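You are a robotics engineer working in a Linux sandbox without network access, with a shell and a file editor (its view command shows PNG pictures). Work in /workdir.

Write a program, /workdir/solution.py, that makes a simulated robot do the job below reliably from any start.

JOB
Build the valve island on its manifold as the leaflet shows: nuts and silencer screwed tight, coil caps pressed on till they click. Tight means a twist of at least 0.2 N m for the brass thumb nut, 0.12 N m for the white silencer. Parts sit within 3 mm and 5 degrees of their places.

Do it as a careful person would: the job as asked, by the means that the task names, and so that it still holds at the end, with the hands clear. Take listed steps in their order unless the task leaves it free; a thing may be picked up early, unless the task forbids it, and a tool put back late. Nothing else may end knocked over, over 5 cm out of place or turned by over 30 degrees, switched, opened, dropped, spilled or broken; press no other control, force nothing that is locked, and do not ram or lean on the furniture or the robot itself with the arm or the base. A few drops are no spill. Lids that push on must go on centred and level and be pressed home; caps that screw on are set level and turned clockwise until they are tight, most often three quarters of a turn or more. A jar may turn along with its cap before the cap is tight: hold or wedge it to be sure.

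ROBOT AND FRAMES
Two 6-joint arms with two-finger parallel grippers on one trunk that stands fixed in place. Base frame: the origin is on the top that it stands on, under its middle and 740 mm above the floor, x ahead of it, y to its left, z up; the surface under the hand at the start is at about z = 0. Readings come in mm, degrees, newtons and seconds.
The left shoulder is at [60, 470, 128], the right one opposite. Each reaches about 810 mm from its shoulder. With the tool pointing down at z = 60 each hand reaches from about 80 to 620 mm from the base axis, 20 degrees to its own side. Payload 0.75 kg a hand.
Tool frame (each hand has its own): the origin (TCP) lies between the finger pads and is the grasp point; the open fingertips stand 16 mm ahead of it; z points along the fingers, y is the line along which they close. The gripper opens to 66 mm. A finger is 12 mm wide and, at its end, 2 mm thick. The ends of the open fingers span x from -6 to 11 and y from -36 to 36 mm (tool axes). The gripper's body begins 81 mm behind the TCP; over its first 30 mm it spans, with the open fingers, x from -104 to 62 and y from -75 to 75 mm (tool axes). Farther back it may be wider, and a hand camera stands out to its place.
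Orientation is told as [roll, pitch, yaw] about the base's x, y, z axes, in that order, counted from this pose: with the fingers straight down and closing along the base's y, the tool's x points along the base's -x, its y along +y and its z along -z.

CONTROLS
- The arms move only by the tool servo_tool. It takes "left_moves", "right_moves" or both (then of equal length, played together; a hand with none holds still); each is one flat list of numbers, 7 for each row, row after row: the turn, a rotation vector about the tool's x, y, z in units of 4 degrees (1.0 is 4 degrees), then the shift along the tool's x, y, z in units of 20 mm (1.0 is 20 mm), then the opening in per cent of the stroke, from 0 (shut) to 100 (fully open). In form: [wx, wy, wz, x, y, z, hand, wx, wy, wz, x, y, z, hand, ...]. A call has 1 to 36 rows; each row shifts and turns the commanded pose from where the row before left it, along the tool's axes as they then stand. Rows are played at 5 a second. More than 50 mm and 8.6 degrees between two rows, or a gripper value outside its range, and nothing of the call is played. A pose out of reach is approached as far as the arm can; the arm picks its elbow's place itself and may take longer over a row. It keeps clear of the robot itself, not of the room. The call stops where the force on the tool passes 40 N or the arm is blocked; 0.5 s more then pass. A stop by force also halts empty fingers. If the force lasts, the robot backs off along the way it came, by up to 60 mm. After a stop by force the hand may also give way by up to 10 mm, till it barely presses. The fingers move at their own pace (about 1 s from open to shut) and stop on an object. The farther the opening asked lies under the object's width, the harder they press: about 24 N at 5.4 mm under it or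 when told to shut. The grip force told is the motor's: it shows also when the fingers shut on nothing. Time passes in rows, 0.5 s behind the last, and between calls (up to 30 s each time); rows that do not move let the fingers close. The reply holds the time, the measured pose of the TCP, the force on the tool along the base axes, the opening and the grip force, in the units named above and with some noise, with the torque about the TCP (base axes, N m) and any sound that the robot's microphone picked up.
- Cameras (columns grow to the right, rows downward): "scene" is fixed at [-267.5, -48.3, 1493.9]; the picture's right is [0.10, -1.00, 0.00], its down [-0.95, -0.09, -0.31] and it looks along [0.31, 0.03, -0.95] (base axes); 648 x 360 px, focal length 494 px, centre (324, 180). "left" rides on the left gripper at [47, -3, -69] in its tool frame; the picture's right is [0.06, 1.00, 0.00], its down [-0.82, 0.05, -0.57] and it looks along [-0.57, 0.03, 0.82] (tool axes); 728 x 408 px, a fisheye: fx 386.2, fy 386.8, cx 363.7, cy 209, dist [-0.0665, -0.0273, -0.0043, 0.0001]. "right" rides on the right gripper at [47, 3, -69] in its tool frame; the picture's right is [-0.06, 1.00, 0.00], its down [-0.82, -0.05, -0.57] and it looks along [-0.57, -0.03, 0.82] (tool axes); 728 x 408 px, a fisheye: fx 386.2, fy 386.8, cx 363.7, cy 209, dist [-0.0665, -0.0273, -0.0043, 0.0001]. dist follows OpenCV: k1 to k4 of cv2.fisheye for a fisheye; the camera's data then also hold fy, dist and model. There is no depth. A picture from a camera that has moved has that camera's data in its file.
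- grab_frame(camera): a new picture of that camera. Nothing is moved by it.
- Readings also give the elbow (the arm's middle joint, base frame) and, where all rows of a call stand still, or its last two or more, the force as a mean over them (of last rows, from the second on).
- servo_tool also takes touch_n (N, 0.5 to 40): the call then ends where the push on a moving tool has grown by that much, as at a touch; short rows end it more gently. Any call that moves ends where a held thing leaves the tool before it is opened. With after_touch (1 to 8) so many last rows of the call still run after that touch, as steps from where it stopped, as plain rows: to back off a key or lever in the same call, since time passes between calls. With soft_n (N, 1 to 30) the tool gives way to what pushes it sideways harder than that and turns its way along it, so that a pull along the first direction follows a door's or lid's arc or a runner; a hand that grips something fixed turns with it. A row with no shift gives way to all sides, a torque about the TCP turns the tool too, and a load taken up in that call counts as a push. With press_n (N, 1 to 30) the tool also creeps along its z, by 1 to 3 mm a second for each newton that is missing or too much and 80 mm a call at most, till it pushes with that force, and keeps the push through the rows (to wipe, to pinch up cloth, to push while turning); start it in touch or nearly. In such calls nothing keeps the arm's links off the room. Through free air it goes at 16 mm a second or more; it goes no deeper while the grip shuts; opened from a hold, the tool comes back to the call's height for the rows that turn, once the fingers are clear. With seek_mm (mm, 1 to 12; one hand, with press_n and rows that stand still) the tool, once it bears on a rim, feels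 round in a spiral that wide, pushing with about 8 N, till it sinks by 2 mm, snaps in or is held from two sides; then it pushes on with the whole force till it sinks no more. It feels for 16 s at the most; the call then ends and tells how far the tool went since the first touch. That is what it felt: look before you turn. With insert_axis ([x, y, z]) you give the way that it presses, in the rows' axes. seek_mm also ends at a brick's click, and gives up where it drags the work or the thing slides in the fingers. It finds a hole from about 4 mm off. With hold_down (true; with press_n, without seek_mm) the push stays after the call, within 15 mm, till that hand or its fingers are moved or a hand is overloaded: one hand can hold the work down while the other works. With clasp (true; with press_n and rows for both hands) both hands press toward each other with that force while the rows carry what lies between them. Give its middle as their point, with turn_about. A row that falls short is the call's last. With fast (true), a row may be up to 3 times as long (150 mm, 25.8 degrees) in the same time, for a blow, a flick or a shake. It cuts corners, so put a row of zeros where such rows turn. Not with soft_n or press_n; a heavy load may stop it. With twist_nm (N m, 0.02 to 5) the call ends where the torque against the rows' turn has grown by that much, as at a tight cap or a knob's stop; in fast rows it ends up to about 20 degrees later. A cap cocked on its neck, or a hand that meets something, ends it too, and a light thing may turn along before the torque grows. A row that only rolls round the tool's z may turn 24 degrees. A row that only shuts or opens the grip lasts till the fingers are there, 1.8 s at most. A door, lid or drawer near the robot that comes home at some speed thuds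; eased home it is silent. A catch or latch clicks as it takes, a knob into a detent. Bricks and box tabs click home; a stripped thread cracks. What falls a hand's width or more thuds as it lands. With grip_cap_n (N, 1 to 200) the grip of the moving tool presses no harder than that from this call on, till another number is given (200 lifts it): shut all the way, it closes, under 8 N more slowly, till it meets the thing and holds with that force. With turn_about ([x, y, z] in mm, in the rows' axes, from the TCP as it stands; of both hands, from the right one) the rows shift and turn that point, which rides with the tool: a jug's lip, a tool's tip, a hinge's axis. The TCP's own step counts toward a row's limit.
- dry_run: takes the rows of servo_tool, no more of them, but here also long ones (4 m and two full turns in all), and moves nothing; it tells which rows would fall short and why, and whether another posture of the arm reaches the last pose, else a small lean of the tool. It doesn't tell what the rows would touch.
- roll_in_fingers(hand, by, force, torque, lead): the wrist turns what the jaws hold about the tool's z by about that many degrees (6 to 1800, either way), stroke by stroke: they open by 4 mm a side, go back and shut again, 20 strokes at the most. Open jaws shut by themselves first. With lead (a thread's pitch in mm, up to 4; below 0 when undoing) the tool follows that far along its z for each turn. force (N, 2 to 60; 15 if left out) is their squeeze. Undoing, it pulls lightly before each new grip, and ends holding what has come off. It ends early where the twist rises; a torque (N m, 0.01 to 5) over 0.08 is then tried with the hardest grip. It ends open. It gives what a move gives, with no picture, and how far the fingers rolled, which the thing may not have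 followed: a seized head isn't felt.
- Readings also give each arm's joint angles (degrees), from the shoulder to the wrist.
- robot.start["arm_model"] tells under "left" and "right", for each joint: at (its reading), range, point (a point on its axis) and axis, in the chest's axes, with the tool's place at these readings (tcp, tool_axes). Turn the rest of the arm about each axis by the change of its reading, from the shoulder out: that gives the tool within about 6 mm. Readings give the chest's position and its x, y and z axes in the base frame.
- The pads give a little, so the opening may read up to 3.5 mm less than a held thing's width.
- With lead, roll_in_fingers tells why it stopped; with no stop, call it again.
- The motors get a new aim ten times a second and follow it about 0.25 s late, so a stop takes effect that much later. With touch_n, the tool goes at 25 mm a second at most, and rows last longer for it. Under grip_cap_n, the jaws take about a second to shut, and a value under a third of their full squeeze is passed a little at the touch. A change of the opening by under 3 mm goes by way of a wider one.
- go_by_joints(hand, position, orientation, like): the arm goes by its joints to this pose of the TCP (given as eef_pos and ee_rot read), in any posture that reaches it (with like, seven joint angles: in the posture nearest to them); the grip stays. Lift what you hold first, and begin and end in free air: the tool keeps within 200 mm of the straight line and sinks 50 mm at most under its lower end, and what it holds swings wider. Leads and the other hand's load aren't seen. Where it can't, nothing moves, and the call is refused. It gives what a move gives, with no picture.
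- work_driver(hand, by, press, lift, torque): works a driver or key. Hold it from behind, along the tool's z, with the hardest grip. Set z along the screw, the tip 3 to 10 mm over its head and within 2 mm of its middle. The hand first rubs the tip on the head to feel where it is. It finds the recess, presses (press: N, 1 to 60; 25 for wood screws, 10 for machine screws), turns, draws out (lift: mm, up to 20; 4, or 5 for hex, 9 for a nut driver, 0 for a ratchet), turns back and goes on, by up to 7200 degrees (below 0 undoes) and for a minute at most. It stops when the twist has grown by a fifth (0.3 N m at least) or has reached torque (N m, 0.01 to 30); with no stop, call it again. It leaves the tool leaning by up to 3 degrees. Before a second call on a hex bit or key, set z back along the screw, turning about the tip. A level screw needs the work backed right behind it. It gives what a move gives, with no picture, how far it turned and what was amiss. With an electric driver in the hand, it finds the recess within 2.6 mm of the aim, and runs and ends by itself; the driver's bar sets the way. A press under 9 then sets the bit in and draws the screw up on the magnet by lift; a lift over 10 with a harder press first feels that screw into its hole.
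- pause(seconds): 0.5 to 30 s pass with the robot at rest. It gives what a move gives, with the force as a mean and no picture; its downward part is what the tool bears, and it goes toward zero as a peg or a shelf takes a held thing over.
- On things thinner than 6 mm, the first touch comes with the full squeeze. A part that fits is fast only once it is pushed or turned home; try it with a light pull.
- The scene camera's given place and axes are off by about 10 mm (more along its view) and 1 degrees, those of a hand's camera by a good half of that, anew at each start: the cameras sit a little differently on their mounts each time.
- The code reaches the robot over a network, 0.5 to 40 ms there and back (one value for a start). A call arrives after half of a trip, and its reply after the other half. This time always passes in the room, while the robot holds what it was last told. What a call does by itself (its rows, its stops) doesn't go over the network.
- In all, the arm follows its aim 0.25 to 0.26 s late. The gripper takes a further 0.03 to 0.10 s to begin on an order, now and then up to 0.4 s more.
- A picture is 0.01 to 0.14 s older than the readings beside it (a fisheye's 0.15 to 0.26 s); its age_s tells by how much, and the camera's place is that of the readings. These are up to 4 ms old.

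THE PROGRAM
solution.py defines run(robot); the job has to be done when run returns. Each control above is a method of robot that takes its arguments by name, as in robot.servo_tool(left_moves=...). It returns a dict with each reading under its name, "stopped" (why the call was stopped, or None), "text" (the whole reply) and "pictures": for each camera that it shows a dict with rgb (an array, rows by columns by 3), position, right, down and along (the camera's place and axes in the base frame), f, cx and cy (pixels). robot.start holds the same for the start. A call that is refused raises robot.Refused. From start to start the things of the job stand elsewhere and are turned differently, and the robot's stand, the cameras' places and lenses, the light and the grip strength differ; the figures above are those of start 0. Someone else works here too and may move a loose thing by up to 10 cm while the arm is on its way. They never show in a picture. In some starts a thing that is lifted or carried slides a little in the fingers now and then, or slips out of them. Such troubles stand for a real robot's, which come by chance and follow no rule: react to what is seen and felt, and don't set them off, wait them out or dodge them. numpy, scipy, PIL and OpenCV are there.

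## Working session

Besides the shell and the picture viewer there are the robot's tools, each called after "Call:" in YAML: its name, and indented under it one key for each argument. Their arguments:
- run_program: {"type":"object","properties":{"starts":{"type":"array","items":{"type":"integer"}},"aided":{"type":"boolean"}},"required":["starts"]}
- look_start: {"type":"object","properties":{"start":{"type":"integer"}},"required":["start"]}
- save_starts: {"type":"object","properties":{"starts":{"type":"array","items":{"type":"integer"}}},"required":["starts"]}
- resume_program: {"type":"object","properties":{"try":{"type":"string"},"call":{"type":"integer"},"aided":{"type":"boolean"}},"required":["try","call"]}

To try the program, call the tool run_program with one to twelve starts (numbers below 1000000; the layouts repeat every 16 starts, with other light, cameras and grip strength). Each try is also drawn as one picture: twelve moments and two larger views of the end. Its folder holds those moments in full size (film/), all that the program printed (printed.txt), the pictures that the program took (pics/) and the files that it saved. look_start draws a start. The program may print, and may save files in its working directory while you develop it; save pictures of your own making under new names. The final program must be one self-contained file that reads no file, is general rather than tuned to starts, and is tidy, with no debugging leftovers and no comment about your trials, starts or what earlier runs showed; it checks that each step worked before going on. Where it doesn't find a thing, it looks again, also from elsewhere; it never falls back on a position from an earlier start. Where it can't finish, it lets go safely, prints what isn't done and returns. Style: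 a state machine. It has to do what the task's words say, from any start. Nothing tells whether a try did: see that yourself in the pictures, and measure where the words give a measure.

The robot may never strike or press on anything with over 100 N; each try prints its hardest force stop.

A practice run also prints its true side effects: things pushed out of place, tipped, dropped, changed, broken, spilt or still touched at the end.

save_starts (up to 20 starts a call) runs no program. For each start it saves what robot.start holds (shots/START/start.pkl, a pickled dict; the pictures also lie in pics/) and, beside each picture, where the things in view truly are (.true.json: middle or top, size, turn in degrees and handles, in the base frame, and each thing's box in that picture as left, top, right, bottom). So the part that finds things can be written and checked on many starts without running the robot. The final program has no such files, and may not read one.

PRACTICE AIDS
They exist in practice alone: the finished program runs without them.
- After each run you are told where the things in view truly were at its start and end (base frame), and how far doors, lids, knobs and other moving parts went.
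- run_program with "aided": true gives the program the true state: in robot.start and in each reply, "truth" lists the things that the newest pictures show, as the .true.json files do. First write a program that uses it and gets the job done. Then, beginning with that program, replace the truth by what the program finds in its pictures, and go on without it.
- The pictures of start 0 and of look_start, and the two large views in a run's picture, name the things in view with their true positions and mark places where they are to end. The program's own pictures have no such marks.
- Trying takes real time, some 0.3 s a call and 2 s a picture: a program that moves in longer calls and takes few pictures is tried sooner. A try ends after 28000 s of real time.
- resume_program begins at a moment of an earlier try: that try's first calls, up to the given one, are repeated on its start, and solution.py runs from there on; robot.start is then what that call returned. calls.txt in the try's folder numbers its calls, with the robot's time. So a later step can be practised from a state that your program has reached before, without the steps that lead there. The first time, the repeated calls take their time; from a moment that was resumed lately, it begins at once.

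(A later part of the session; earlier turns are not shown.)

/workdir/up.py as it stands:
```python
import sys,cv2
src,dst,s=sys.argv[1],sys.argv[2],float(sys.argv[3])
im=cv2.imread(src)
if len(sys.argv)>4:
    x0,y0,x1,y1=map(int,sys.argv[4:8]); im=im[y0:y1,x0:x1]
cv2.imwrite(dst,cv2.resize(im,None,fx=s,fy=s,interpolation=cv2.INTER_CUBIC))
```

View /workdir/v/a.png

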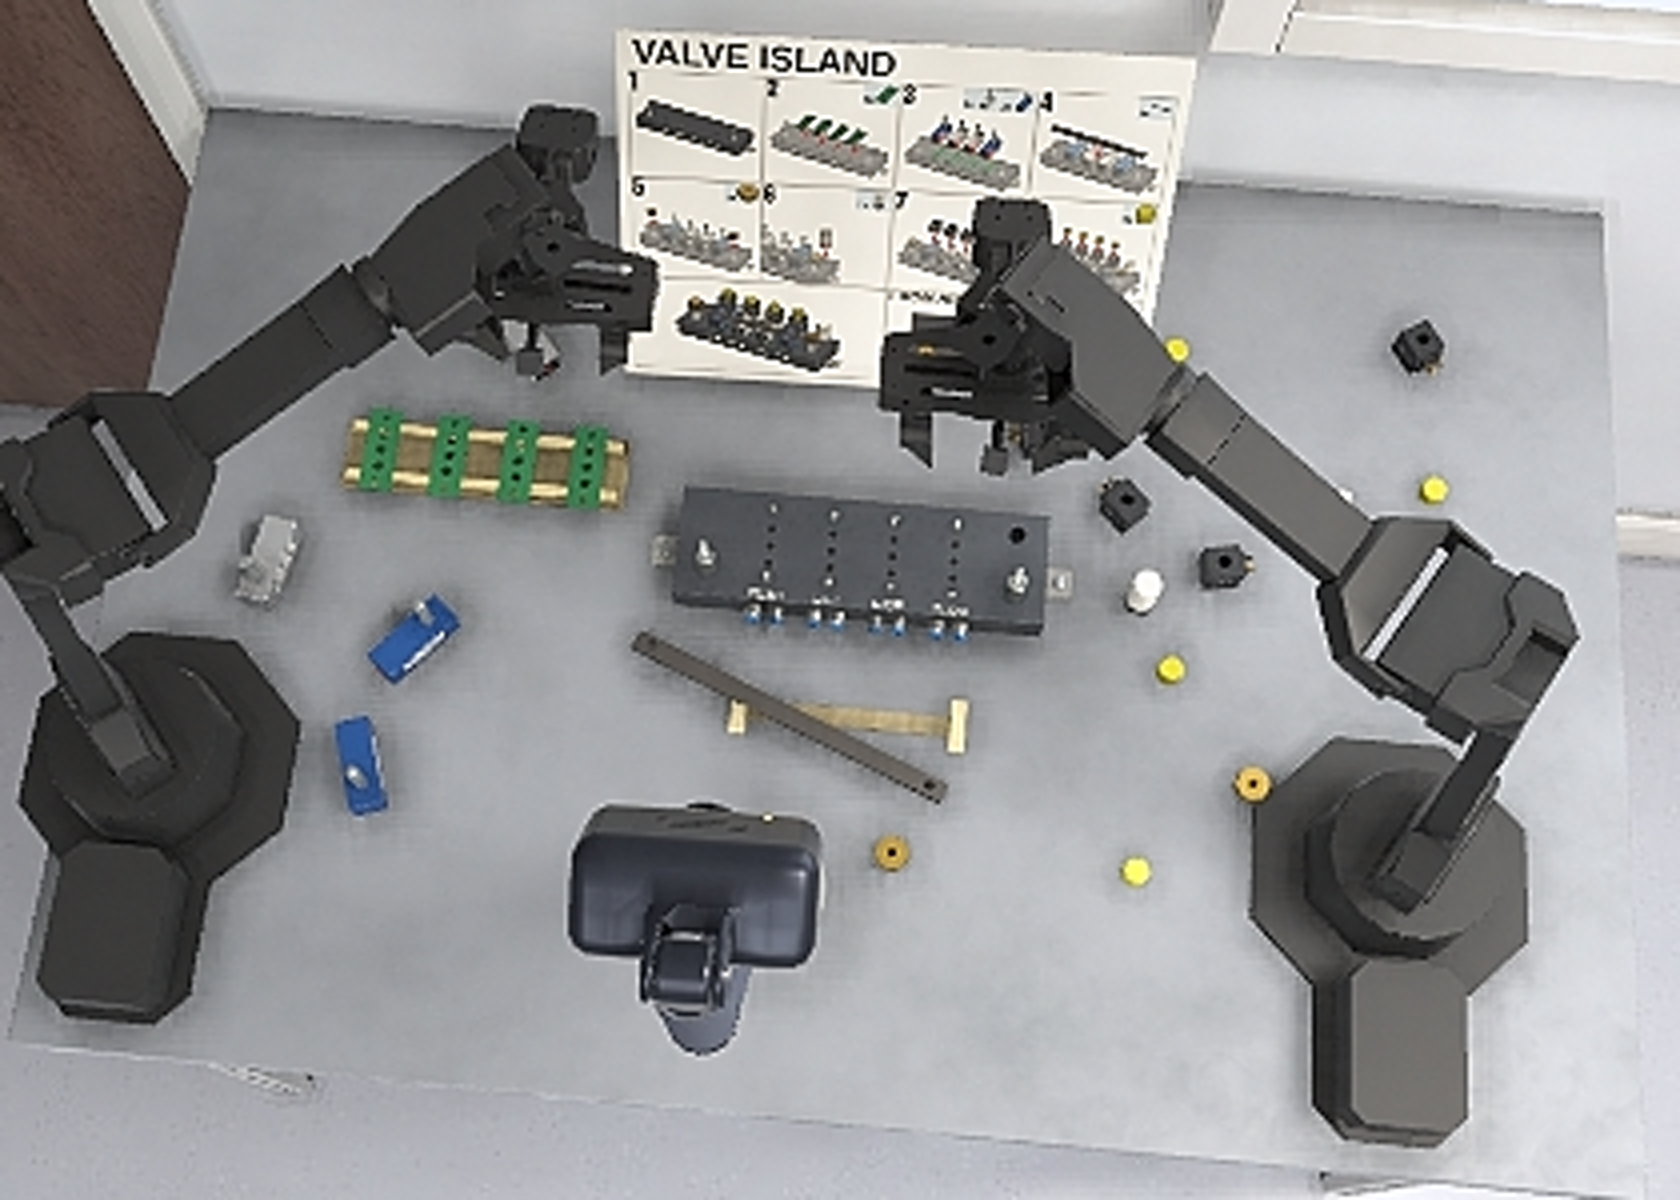

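View /workdir/v/b.png

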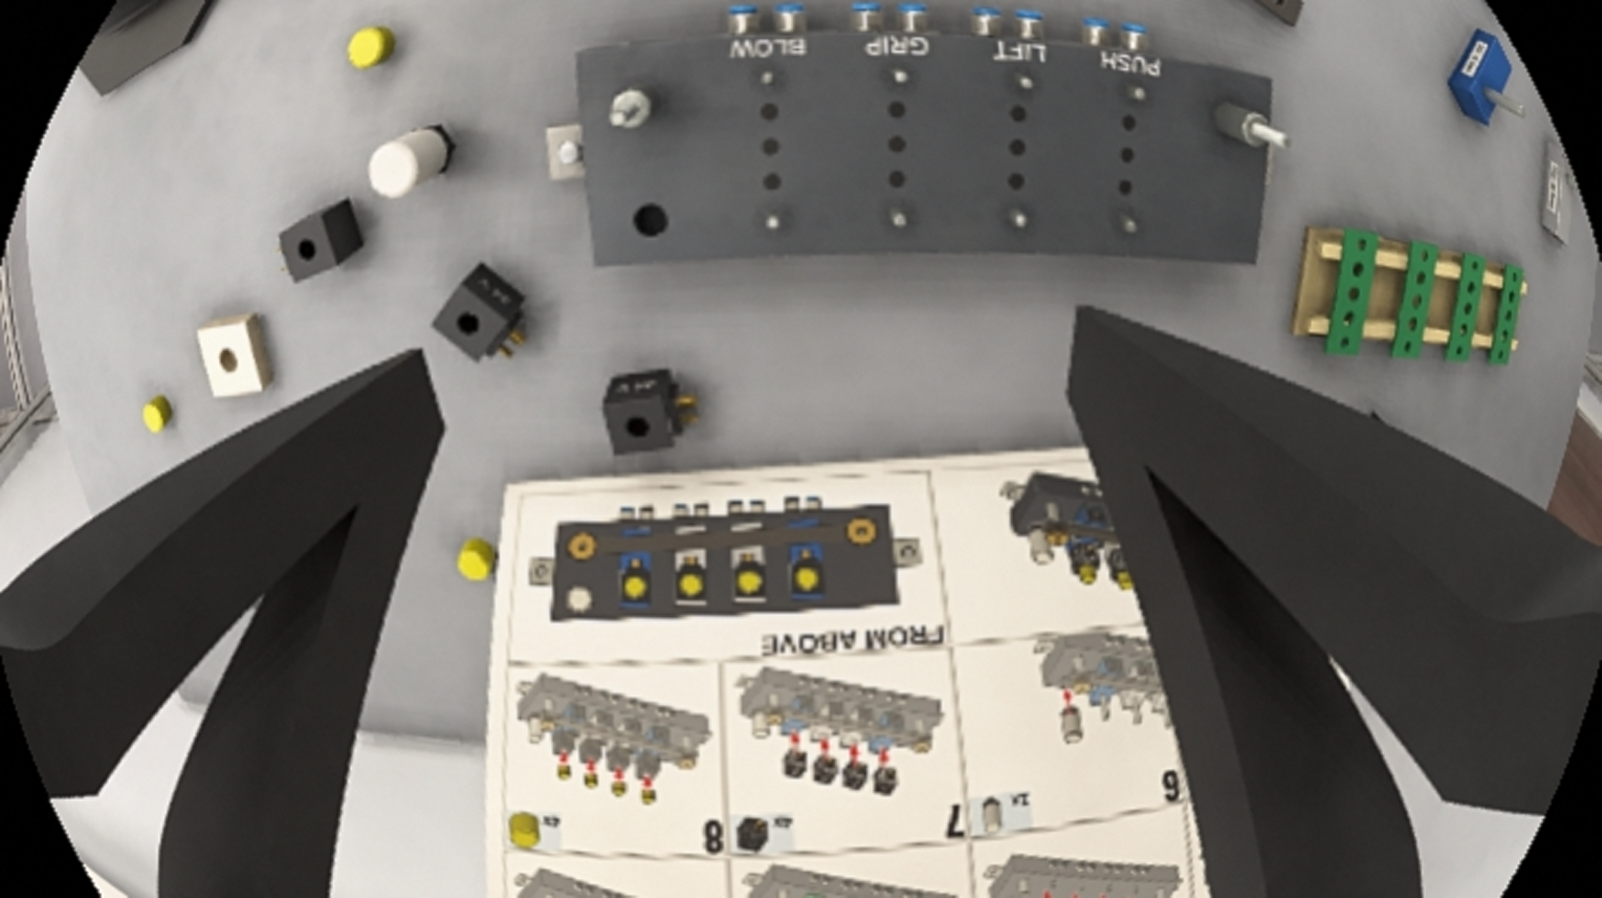

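View /workdir/v/m0.png

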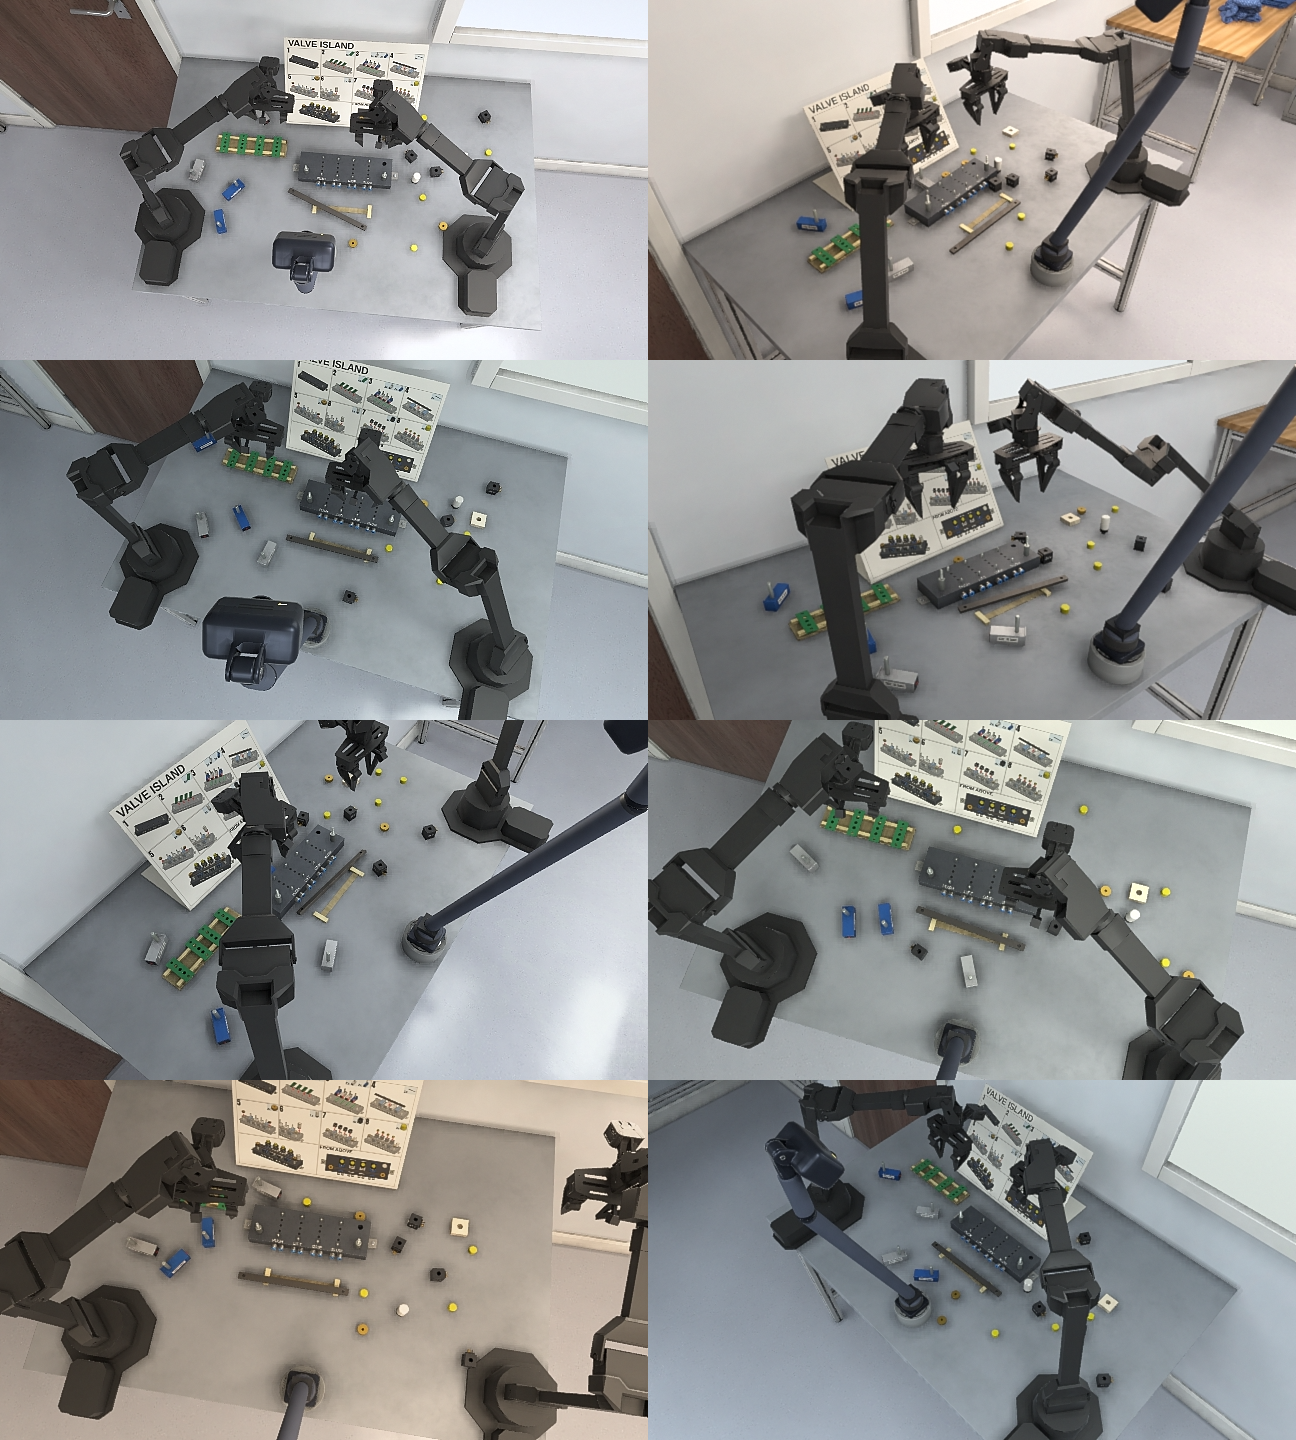

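View /workdir/v/m1.png

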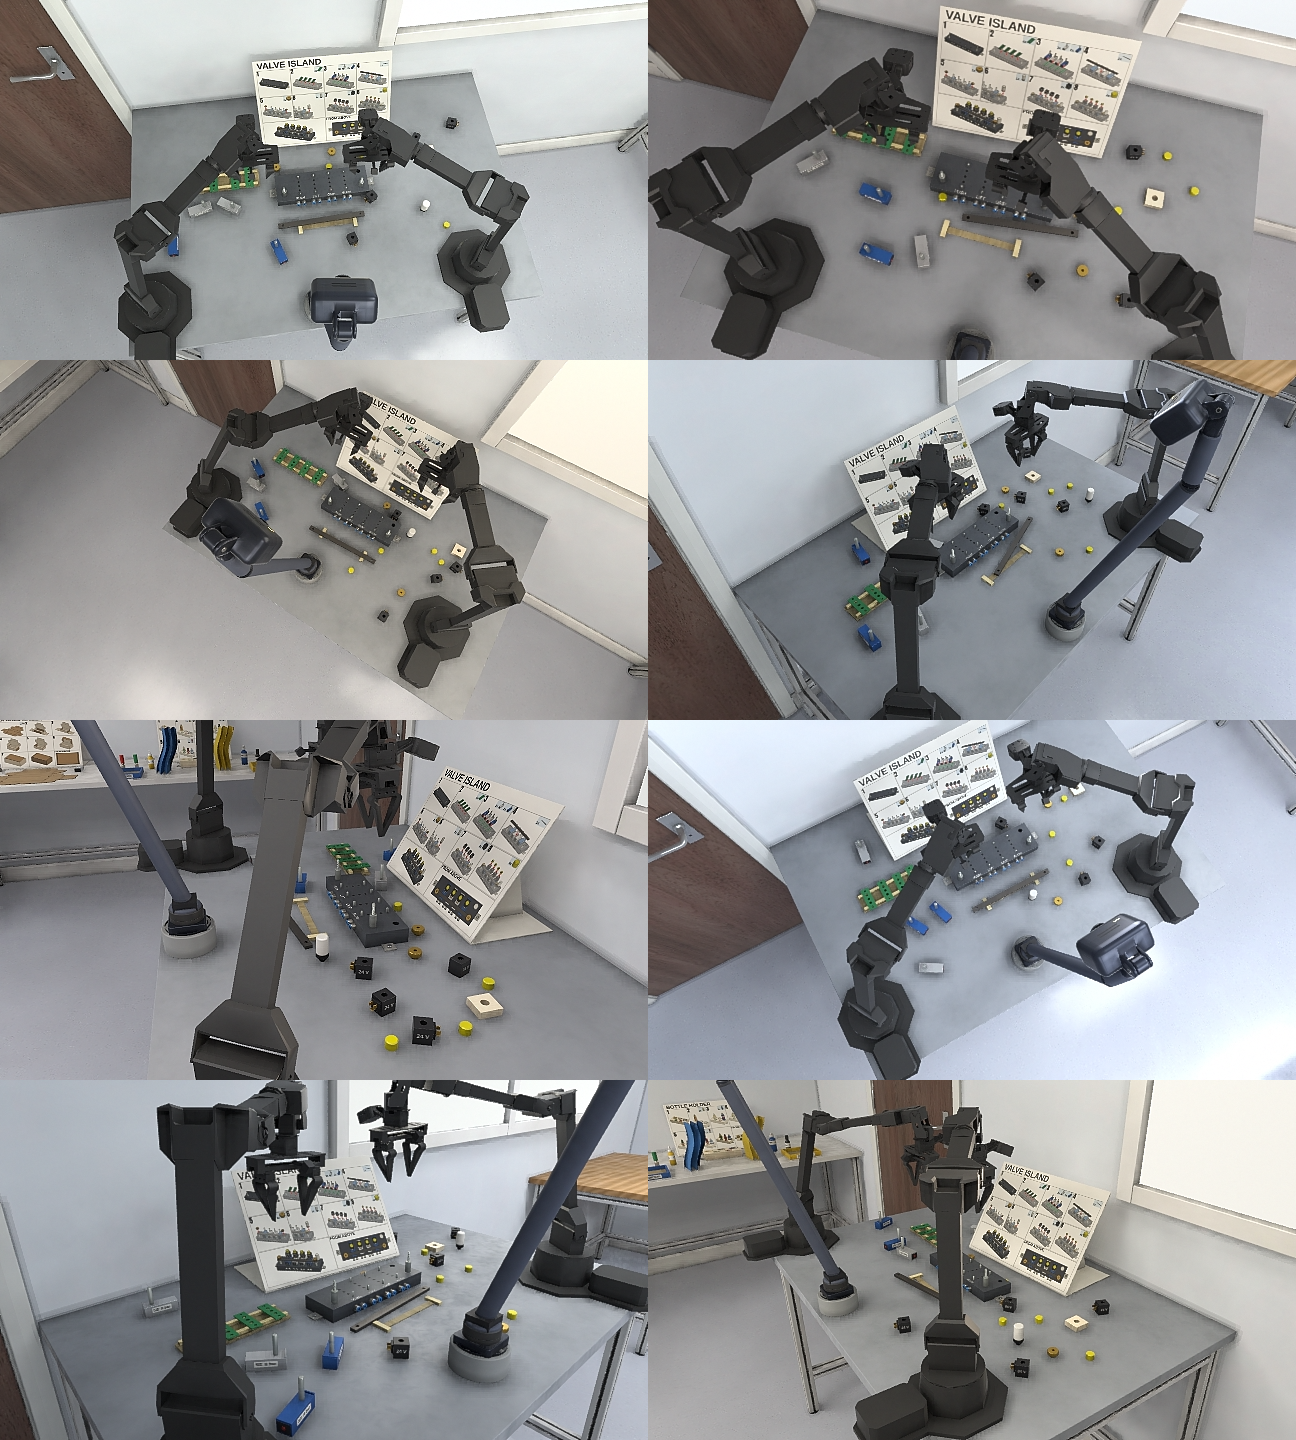

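```bash
cd /workdir; python3 - <<'E'
import json,pickle
for i in range(16):
    seen={}
    for c in ('scene','left','right'):
        for t in json.load(open(f'shots/{i}/pics/000_{c}.true.json'))['things']:
            seen[(t['name'],tuple(t['centre']))]=t
    s=pickle.load(open(f'shots/{i}/start.pkl','rb'))
    print(i,'L',s['left_eef_pos'],s['left_ee_rot'],'R',s['right_eef_pos'],s['right_ee_rot'],s['chest position'])
    by={}
    for (n,c),t in seen.items(): by.setdefault(n,[]).append(f"({c[0]:.0f},{c[1]:.0f},{c[2]:.0f};{t['yaw']:.0f}{'/t%d'%t['tilt'] if t['tilt'] else ''})")
    print('    '+' | '.join(n.split()[-1][:3]+n[0]+' '+''.join(by[n]) for n in sorted(by)))
E
```

```text
0 L [311.4, 166.4, 269.5] [0.7, 0.5, -0.2] R [258.8, -128.3, 293.7] [-0.8, 0.4, 0.2] [0.0, -0.1, 128.1]
    coib (291,-343,15;10)(493,-496,15;-58)(389,-185,15;-174)(339,-256,15;134) | valb (70,313,32;109)(174,288,32;-130) | barc (140,-10,10;-112/t3) | plag (330,339,16;-90)(330,283,16;-90)(330,227,16;-90)(330,171,16;-90) | vals (227,413,32;80)(442,239,32;-48) | capy (44,-281,7;-60)(479,-297,7;-78)(204,-302,7;70)
1 L [334.9, 109.8, 244.5] [0.7, 0.6, -0.3] R [325.7, -134.8, 245.5] [-0.6, 0.5, 0.3] [0.0, 0.0, 128.0]
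    coib (277,-204,15;93)(302,-155,15;81)(204,-296,15;175)(260,-390,15;-68) | valb (264,356,32;154)(551,291,32;122) | barc (213,-17,4;-91) | plag (430,339,16;-90)(430,283,16;-90)(430,227,16;-90)(429,169,16;-96) | vals (266,248,32;-13)(451,-25,32;-92) | capy (121,7,7;137)(164,-101,7;-174)(387,-354,7;4)
2 L [336.7, 248.1, 246.5] [0.6, 0.6, -0.1] R [287.5, -28.0, 244.3] [-0.8, 0.4, 0.3] [-0.0, -0.1, 127.9]
    coib (303,-382,15;-57)(413,-287,15;29)(110,-77,15;-3)(557,-397,15;2) | valb (453,495,32;-131)(244,291,32;-47) | barc (232,14,12;-88) | plag (428,386,16;-89)(431,329,16;-90)(430,272,16;-86)(430,221,16;-90) | vals (191,391,32;-59)(163,182,32;83) | capy (231,-301,7;-57)(283,-141,7;-69)(388,-346,7;55)
3 L [289.9, 202.8, 275.1] [0.6, 0.5, -0.1] R [288.4, -10.7, 244.4] [-0.8, 0.5, 0.3] [0.1, 0.2, 128.0]
    coib (338,-123,15;175)(103,-271,15;96)(436,-125,15;144)(244,-373,15;31) | valb (320,363,32;84)(551,464,32;49) | barc (267,25,10;-102/t2) | plag (430,439,16;-90)(429,387,16;-90)(430,327,16;-90)(429,271,16;-96) | vals (188,358,32;-47)(166,124,32;139) | capy (316,-267,7;121)(166,-31,7;-147)(414,-472,7;-104)
4 L [323.7, 140.0, 245.4] [0.7, 0.5, -0.3] R [306.7, -173.8, 245.6] [-0.7, 0.6, 0.3] [0.1, 0.0, 127.9]
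    coib (469,-150,15;-165)(193,-127,15;-112)(145,-320,15;-35)(369,-255,15;-14) | valb (265,428,32;-127)(451,45,32;-96) | barc (280,-28,8;-96/t33) | plag (429,385,16;-92)(431,321,16;-92)(430,277,16;-90)(430,221,16;-90) | vals (514,379,32;-154)(166,157,32;24) | capy (329,-340,7;5)(396,-455,7;-92)(426,-211,7;49)
5 L [380.1, 309.0, 246.3] [0.4, 0.7, -0.1] R [278.1, -76.0, 270.1] [-0.7, 0.3, 0.2] [-0.2, 0.1, 127.9]
    coib (170,144,15;161)(313,-147,15;79)(437,-94,15;-108)(413,-161,15;-114) | valb (221,238,32;115)(191,319,32;-70) | barc (254,42,12;-95) | plag (430,439,16;-90)(430,383,16;-90)(430,327,16;-90)(430,271,16;-90) | vals (309,473,32;152)(156,18,32;117) | capy (483,140,7;132)(620,-147,7;130)(299,-411,7;-158)
6 L [288.6, 204.6, 308.4] [0.6, 0.6, -0.1] R [397.2, -470.8, 303.2] [0.0, 0.8, 0.0] [0.0, -0.1, 127.9]
    coib (367,-173,15;-109)(438,-212,15;-14)(313,-281,15;6)(128,-366,15;90) | valb (239,354,32;56)(329,293,32;105) | barc (236,63,12;-90) | plag (430,432,16;-90)(430,383,16;-90)(430,327,16;-90)(430,271,16;-90) | vals (267,442,32;-9)(466,172,32;-18) | capy (391,-357,7;-106)(240,-320,7;-110)(450,67,7;-26)
7 L [313.0, 162.2, 246.1] [0.6, 0.4, -0.1] R [326.4, -133.5, 278.8] [-0.7, 0.6, 0.3] [0.0, -0.1, 128.2]
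    coib (207,-499,15;46)(518,-185,15;-123)(243,-252,15;-12)(266,-373,15;-64) | valb (100,56,32;-140)(282,442,32;31) | barc (197,-6,12;-88) | plag (380,389,16;-90)(379,341,16;-89)(377,275,16;-89)(380,221,16;-90) | vals (259,227,32;-144)(75,170,32;-117) | capy (388,-273,7;82)(108,-210,7;53)(236,-314,7;-124)
8 L [325.2, 134.9, 245.4] [0.6, 0.7, -0.2] R [308.2, -172.0, 245.2] [-0.8, 0.6, 0.3] [0.1, -0.0, 128.0]
    coib (536,-526,15;-20)(500,-389,15;58)(308,-199,15;-151)(179,-123,15;-74) | valb (174,102,32;-72)(242,413,32;-91) | barc (257,-38,12;-89) | plag (430,339,16;-90)(430,283,16;-90)(429,216,16;-88)(430,171,16;-90) | vals (340,240,32;146)(342,328,32;-167) | capy (436,-88,7;-48)(466,-199,7;177)(452,-250,7;117)
9 L [337.2, 247.0, 246.1] [0.6, 0.6, -0.1] R [288.3, -23.3, 244.3] [-0.9, 0.4, 0.2] [-0.0, -0.1, 128.1]
    coib (195,-291,15;-173)(184,-93,15;147)(354,-167,15;-176)(547,-259,15;13) | valb (278,309,32;174)(145,258,32;-5) | barc (299,-34,4;-83) | plag (430,439,16;-90)(431,375,16;-91)(430,327,16;-90)(430,271,16;-90) | vals (311,477,32;-133)(178,162,32;115) | capy (489,-408,7;-12)(562,-335,7;-68)(315,156,7;-127)
10 L [345.0, 74.5, 244.7] [0.8, 0.5, -0.3] R [349.7, -227.8, 245.9] [-0.6, 0.7, 0.2] [0.0, -0.2, 128.1]
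    coib (340,-165,15;-92)(280,-441,15;-12)(2,-301,15;88)(211,-399,15;35) | valb (90,267,32;148)(232,386,32;-31) | barc (141,-53,12;-88) | plag (330,339,16;-90)(330,283,16;-90)(331,230,16;-87)(330,171,16;-90) | vals (171,350,32;-178)(351,84,32;161) | capy (297,-346,7;171)(196,-184,7;-78)(274,-386,7;26)
11 L [331.4, 120.1, 245.2] [0.7, 0.6, -0.2] R [347.3, -231.5, 246.7] [-0.4, 0.6, 0.3] [-0.0, 0.0, 128.1]
    coib (275,-358,15;158)(449,-171,15;118)(403,-300,15;119)(543,-510,15;-31) | valb (330,382,32;84)(578,220,32;-102) | barc (281,-129,6;-72/t2) | plag (430,339,16;-90)(430,283,16;-90)(430,227,16;-90)(430,171,16;-90) | vals (457,50,32;-70)(277,261,32;69) | capy (323,-470,7;-88)(351,-401,7;151)(104,-267,7;135)
12 L [312.1, 163.9, 245.6] [0.7, 0.7, -0.2] R [343.3, -78.8, 244.3] [-0.7, 0.7, 0.3] [0.2, -0.2, 128.1]
    coib (286,-281,15;-72)(463,-216,15;114)(327,-356,15;67)(288,-181,15;-115) | valb (266,210,32;164)(571,341,32;115) | barc (201,60,4;-82) | plag (430,439,16;-90)(430,383,16;-90)(430,327,16;-90)(432,274,16;-89) | vals (201,400,32;-85)(462,172,32;162) | capy (390,-358,7;-15)(451,38,7;-16)(484,-270,7;129)
13 L [271.8, 96.1, 285.8] [0.8, 0.4, -0.3] R [313.2, -162.5, 275.7] [-0.7, 0.5, 0.3] [-0.0, -0.2, 127.9]
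    coib (485,-412,15;3)(203,-373,15;112)(400,-142,15;-59)(121,-271,15;81) | valb (237,167,32;-71)(237,249,32;-61) | barc (195,-55,12;-90) | plag (380,339,16;-90)(380,283,16;-90)(379,233,16;-91)(381,185,16;-87) | vals (101,270,32;-31)(527,289,32;-96) | capy (296,-265,7;-10)(384,-365,7;148)(186,-261,7;-43)
14 L [316.8, 156.1, 245.7] [0.7, 0.5, -0.2] R [318.8, -149.7, 276.1] [-0.6, 0.7, 0.2] [-0.2, -0.0, 127.8]
    coib (114,78,15;135)(412,-549,15;-143)(511,-369,15;-142)(322,-322,15;171) | valb (104,317,32;-158)(183,172,32;37) | barc (234,-50,4;-85) | plag (380,339,16;-90)(379,280,16;-91)(380,227,16;-90)(379,170,16;-90) | vals (563,333,32;-7)(242,276,32;144) | capy (44,-203,7;108)(239,-352,7;-120)(390,-365,7;3)
15 L [329.3, 126.1, 245.9] [0.6, 0.5, -0.3] R [291.7, -199.6, 286.8] [-0.4, 0.5, 0.3] [0.0, 0.0, 128.1]
    coib (356,-262,15;-146)(87,-194,15;-109)(217,-482,15;-137)(538,-409,15;-113) | valb (342,457,32;116)(292,263,32;-83) | barc (224,-56,9;-81/t2) | plag (430,339,16;-90)(430,283,16;-90)(430,229,16;-92)(430,171,16;-90) | vals (291,177,32;14)(592,196,32;-144) | capy (304,-309,7;56)(377,-529,7;-61)(383,-354,7;-138)
```

Call:
look_start:
  start: 6

```text
t: 0.0
left_eef_pos: [288.6, 204.6, 308.4]
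left_ee_rot: [0.6, 0.6, -0.1]
left_force: [0.2, -0.2, 0.9]
left_ft_torque: [-0.01, -0.02, 0.01]
left_width: 65.9
left_grasp_force: 0.0
left_joint angles: [49.2, 0.9, 0.0, 73.3, 0.0, 106.6, 49.1]
left_elbow: [100.5, 418.2, 427.4]
right_eef_pos: [397.2, -470.8, 303.2]
right_ee_rot: [0.0, 0.8, 0.0]
right_force: [-0.4, 0.9, -0.4]
right_ft_torque: [-0.02, -0.01, -0.03]
right_width: 66.0
right_grasp_force: 0.0
right_joint angles: [-0.1, -2.0, 0.0, 77.9, 0.0, 105.0, -0.2]
right_elbow: [111.3, -472.0, 430.4]
chest position: [0.0, -0.1, 127.9]
chest axes: [[1.0, 0.0, 0.0], [0.0, 1.0, 0.0], [0.0, 0.0, 1.0]]
pictures: runs/002_start6/pics/000_scene.png, runs/002_start6/pics/000_right.png, runs/002_start6/pics/000_left.png
```

```bash
cd /workdir; python3 up.py runs/002_start6/pics/000_scene.png v/a.png 2.4; python3 up.py shots/12/pics/000_scene.png v/b.png 4 280 20 600 350; ls -R runs
```

```text
runs:
002_start6

runs/002_start6:
pics

runs/002_start6/pics:
000_left.json
000_left.png
000_right.json
000_right.png
000_scene.json
000_scene.png
```

View /workdir/v/a.png

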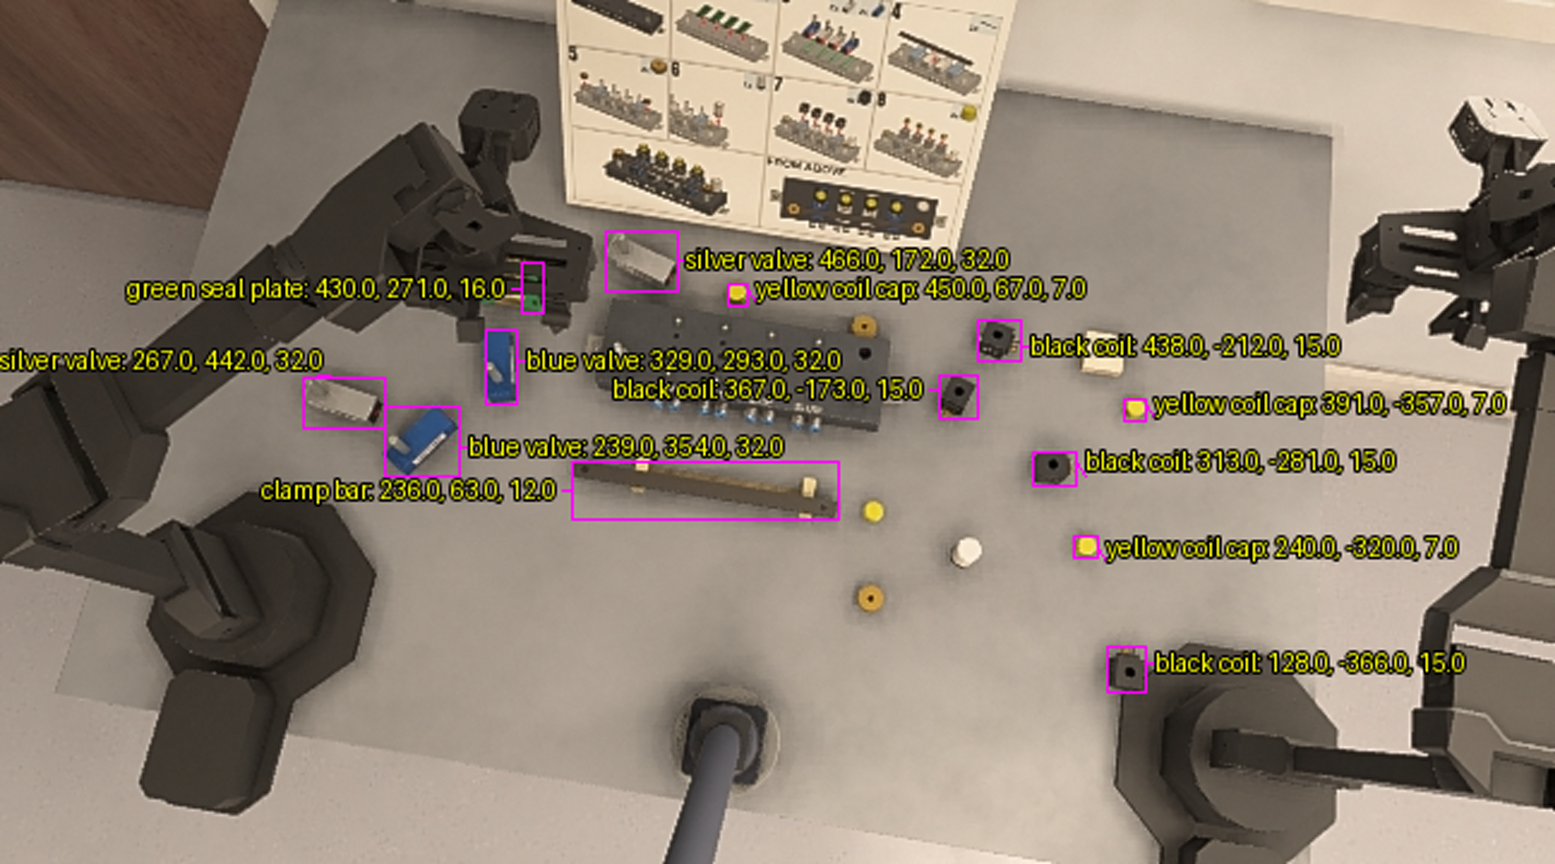

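View /workdir/v/b.png

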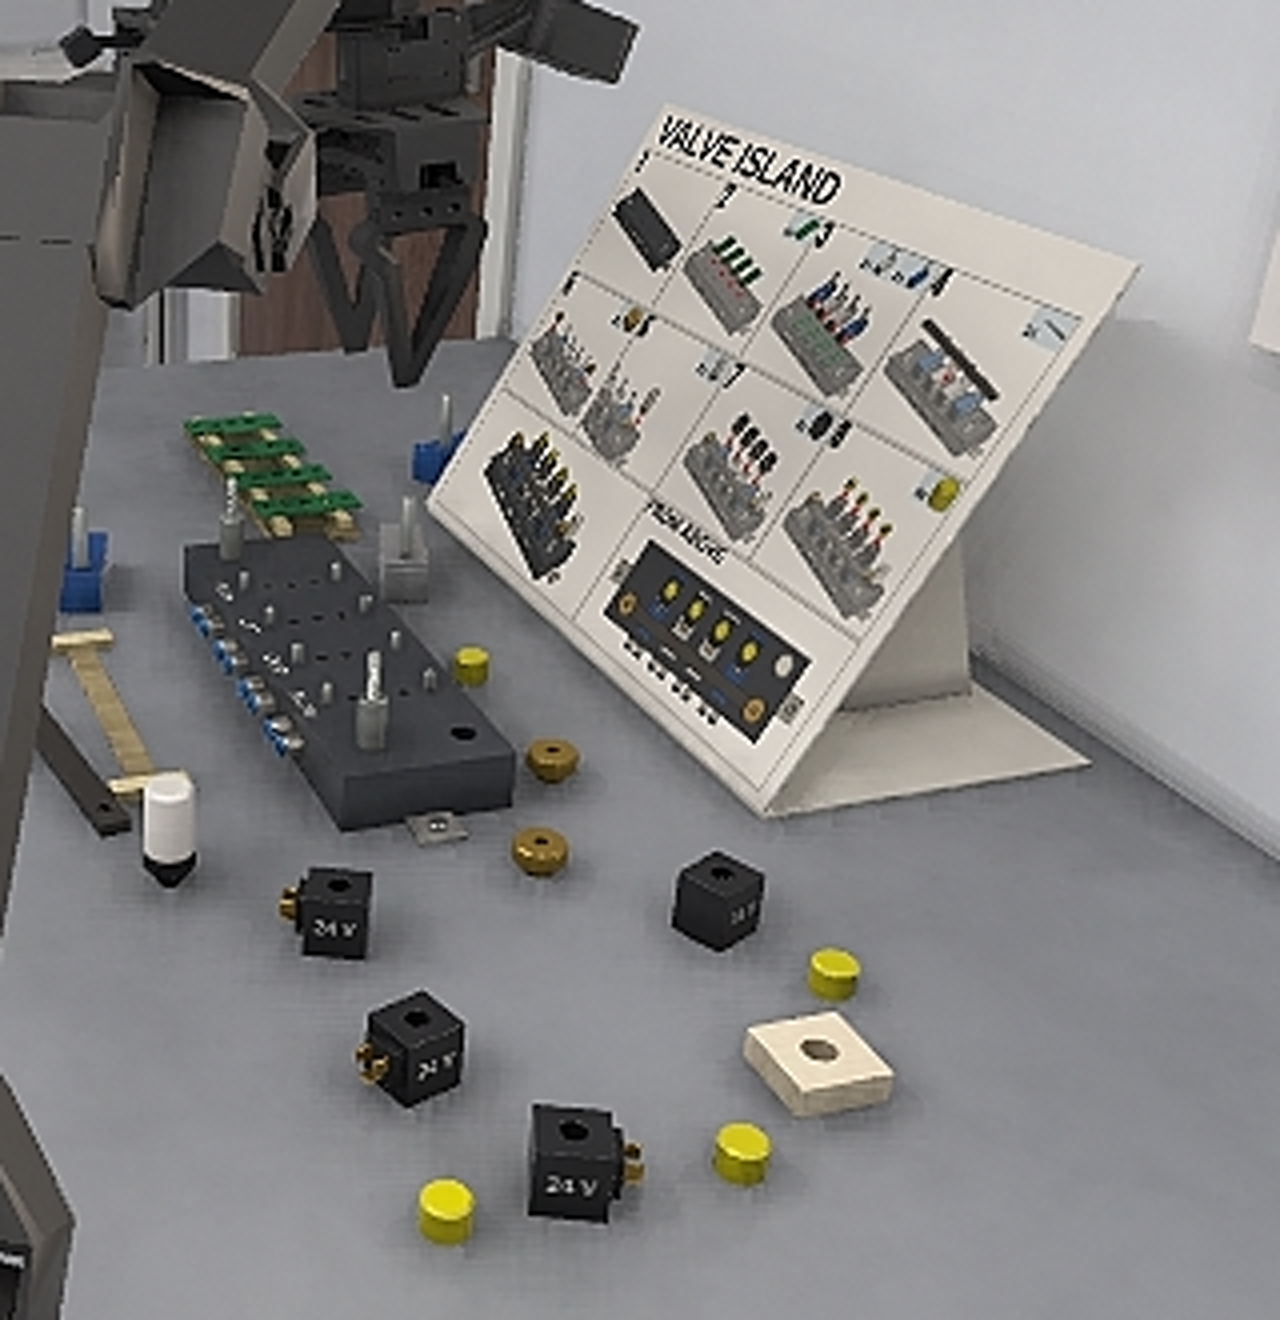

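```bash
cd /workdir; cat > solution.py <<'E'
import numpy as np, time, os, sys
from scipy.spatial.transform import Rotation as Rot
R0=np.diag([-1.,1,-1])
def pose(r,h):
    T=np.eye(4); T[:3,3]=r[h+'_eef_pos']; T[:3,:3]=Rot.from_euler('xyz',r[h+'_ee_rot'],degrees=True).as_matrix()@R0; return T
def mk(p,rpy):
    T=np.eye(4); T[:3,3]=p; T[:3,:3]=Rot.from_euler('xyz',rpy,degrees=True).as_matrix()@R0; return T
def rows(A,B,g,mm=30,deg=7):
    rv=Rot.from_matrix(A[:3,:3].T@B[:3,:3]).as_rotvec(); d=B[:3,3]-A[:3,3]
    n=int(max(1,np.ceil(np.linalg.norm(d)/mm),np.ceil(np.degrees(np.linalg.norm(rv))/deg)))
    out=[];R=A[:3,:3]
    for i in range(n):
        out+=list(np.degrees(rv)/n/4)+list(R.T@d/n/20)+[g]
        R=R@Rot.from_rotvec(rv/n).as_matrix()
    return [float(x) for x in out]
def run(robot):
    print(os.getcwd(), os.path.exists('/workdir/up.py'), os.cpu_count(), [k for k in robot.start], dir(robot))
    r=robot.start
    def show(r,t0):
        print('   real %.2f'%(time.time()-t0), r['stopped'], list(r['pictures']) if r.get('pictures') else None, r['t'], r['right_eef_pos'], r['right_ee_rot'], r['right_force'], r['right_width'])
    for k in range(3):
        t0=time.time(); r=robot.servo_tool(right_moves=[0,0,0,0,0,0,100]); show(r,t0)
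    print(r['text'])
    for k in range(3):
        t0=time.time(); r=robot.servo_tool(right_moves=[0,0,0,0,0,0.5,100]); show(r,t0)
    for k in range(5):
        t0=time.time(); r=robot.servo_tool(right_moves=[0,0,0,0,0.05,0,100]); show(r,t0)
    for k in range(5):
        t0=time.time(); r=robot.servo_tool(right_moves=[0,0,0,0,-0.05,0,100]); show(r,t0)
    t0=time.time(); r=robot.pause(seconds=1); show(r,t0)
    t0=time.time(); r2=robot.grab_frame(camera='right'); print(r2['text'], time.time()-t0)
    t0=time.time(); r=robot.servo_tool(left_moves=rows(pose(r,'left'),mk([330,330,250],[0,0,0]),100)); show(r,t0)
    for p,rpy in [([400,-120,230],[0,-10,0]),([400,-20,230],[0,-10,0]),([400,60,230],[0,-10,0]),([400,-100,130],[0,-10,0]),([400,30,130],[0,-10,0]),([250,-40,130],[0,0,0])]:
        B=mk(p,rpy)
        print(robot.dry_run(right_moves=rows(pose(r,'right'),B,100))['text'])
        t0=time.time(); r=robot.servo_tool(right_moves=rows(pose(r,'right'),B,100)); print(p,rpy); show(r,t0)
        t0=time.time(); r2=robot.grab_frame(camera='right'); print(r2['text'], time.time()-t0)
E
```

```text
(no output)
```

Call:
run_program:
  starts: [0]
  aided: true

```text
start 0: the program ran to its end; ended at 24 s after 37 calls; force stops 0; side effects: none; picture: runs/003_start0/film.png
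truly, at the start (base frame, mm): green seal plate middle [330.0, 339.0, 16.0], turned -90.0 degrees; blue valve middle [70.0, 313.0, 32.0], turned 109.0 degrees; black coil middle [291.0, -343.0, 15.0], turned 10.0 degrees; green seal plate middle [330.0, 283.0, 16.0], turned -90.0 degrees; silver valve middle [227.0, 413.0, 32.0], turned 80.0 degrees; black coil middle [493.0, -496.0, 15.0], turned -58.0 degrees; green seal plate middle [330.0, 227.0, 16.0], turned -90.0 degrees; silver valve middle [442.0, 239.0, 32.0], turned -48.0 degrees; black coil middle [389.0, -185.0, 15.0], turned -174.0 degrees; green seal plate middle [330.0, 171.0, 16.0], turned -90.0 degrees; blue valve middle [174.0, 288.0, 32.0], turned -130.0 degrees; black coil middle [339.0, -256.0, 15.0], turned 134.0 degrees; clamp bar middle [140.0, -10.0, 10.0], turned -112.0 degrees; yellow coil cap middle [44.0, -281.0, 7.0], turned -60.0 degrees; yellow coil cap middle [479.0, -297.0, 7.0], turned -78.0 degrees; yellow coil cap middle [204.0, -302.0, 7.0], turned 70.0 degrees
truly, at the end (base frame, mm): green seal plate middle [330.0, 339.0, 16.0], turned -90.0 degrees; blue valve middle [70.0, 313.0, 32.0], turned 109.0 degrees; black coil middle [291.0, -343.0, 15.0], turned 10.0 degrees; green seal plate middle [330.0, 283.0, 16.0], turned -90.0 degrees; silver valve middle [227.0, 413.0, 32.0], turned 80.0 degrees; black coil middle [493.0, -496.0, 15.0], turned -58.0 degrees; green seal plate middle [330.0, 227.0, 16.0], turned -90.0 degrees; silver valve middle [442.0, 239.0, 32.0], turned -48.0 degrees; black coil middle [389.0, -185.0, 15.0], turned -174.0 degrees; green seal plate middle [330.0, 171.0, 16.0], turned -90.0 degrees; blue valve middle [174.0, 288.0, 32.0], turned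 -130.0 degrees; black coil middle [339.0, -256.0, 15.0], turned 134.0 degrees; clamp bar middle [140.0, -10.0, 10.0], turned -112.0 degrees; yellow coil cap middle [44.0, -281.0, 7.0], turned -60.0 degrees; yellow coil cap middle [479.0, -297.0, 7.0], turned -78.0 degrees; yellow coil cap middle [204.0, -302.0, 7.0], turned 70.0 degrees
] [-1.2, 0.8, 0.3] [1.2, 1.5, 0.2] 65.8
   real 0.57 None None 6.6 [259.3, -127.1, 260.3] [-1.2, 0.8, 0.3] [-0.8, -3.4, -3.5] 65.8
   real 0.51 None None 7.3 [259.5, -126.6, 261.3] [-1.1, 0.7, 0.3] [-1.0, -3.0, -4.1] 65.8
   real 0.52 None None 8.0 [258.3, -125.9, 262.0] [-1.0, 0.6, 0.2] [-1.7, -4.7, -3.8] 65.8
   real 0.55 None None 8.8 [258.3, -125.9, 262.1] [-1.0, 0.6, 0.2] [-2.5, -4.1, -4.2] 65.8
   real 0.58 None None 9.5 [258.3, -125.9, 262.2] [-1.0, 0.6, 0.3] [0.9, 0.3, -0.3] 65.8
   real 0.62 None None 10.2 [258.3, -125.9, 262.2] [-1.0, 0.6, 0.2] [1.4, 2.9, 1.9] 65.8
   real 0.73 None None 10.9 [258.8, -126.2, 262.2] [-1.0, 0.6, 0.2] [3.4, 5.1, 3.1] 65.8
   real 0.56 None None 11.7 [258.7, -126.4, 261.5] [-1.0, 0.7, 0.2] [3.1, 6.8, 3.7] 65.8
   real 1.01 None None 13.2 [258.8, -126.5, 261.6] [-1.0, 0.7, 0.2] [3.8, 6.0, 3.6] 65.8
taken 1.478017807006836
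   real 0.98 None None 15.0 [258.7, -126.6, 261.5] [-1.0, 0.7, 0.2] [3.5, 5.9, 2.2] 65.8
every row is in reach
[400, -120, 230] [0, -10, 0]
   real 1.29 None None 16.6 [398.0, -123.3, 232.4] [0.3, -9.7, -0.4] [-3.0, -4.1, -2.2] 65.8
taken 1.5970966815948486
right hand would fall short: row 4 (row 4: the arm is stretched; short by 22.0 mm and 0.0 degrees; no clear posture reaches the last pose from here; it does with the tool turned by [29.0, 0.0, 6.0] degrees about the base axes)
[400, -20, 230] [0, -10, 0]
   real 1.02 None None 18.1 [400.9, -40.7, 230.6] [0.2, -10.1, 0.3] [-2.2, -2.3, -1.0] 65.8
taken 1.4178450107574463
right hand would fall short: row 1, 2, 3, 4 (row 1: the arm is stretched; short by 25.0 mm and 0.0 degrees; no clear posture reaches the last pose from here)
[400, 60, 230] [0, -10, 0]
   real 0.57 None None 18.9 [400.9, -40.7, 230.5] [0.2, -10.1, 0.3] [-2.4, -3.5, 0.0] 65.8
taken 1.3753581047058105
every row is in reach
[400, -100, 130] [0, -10, 0]
   real 0.91 None None 20.5 [400.3, -97.5, 119.7] [-0.8, -9.5, 0.2] [6.5, 7.5, -0.5] 65.8
taken 1.5353636741638184
right hand would fall short: row 5 (row 5: the arm is stretched; short by 13.0 mm and 0.0 degrees; no clear posture reaches the last pose from here; it does with the tool turned by [29.0, 0.0, 6.0] degrees about the base axes)
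[400, 30, 130] [0, -10, 0]
   real 1.20 None None 22.1 [399.6, 14.3, 141.2] [0.9, -10.7, 0.0] [-0.5, -1.8, 1.6] 65.8
taken 1.5534300804138184
every row is in reach
[250, -40, 130] [0, 0, 0]
   real 1.50 None None 24.0 [251.9, -40.7, 121.0] [-1.4, -0.2, 0.0] [4.1, 9.1, 0.2] 65.8
taken 1.452603816986084
```

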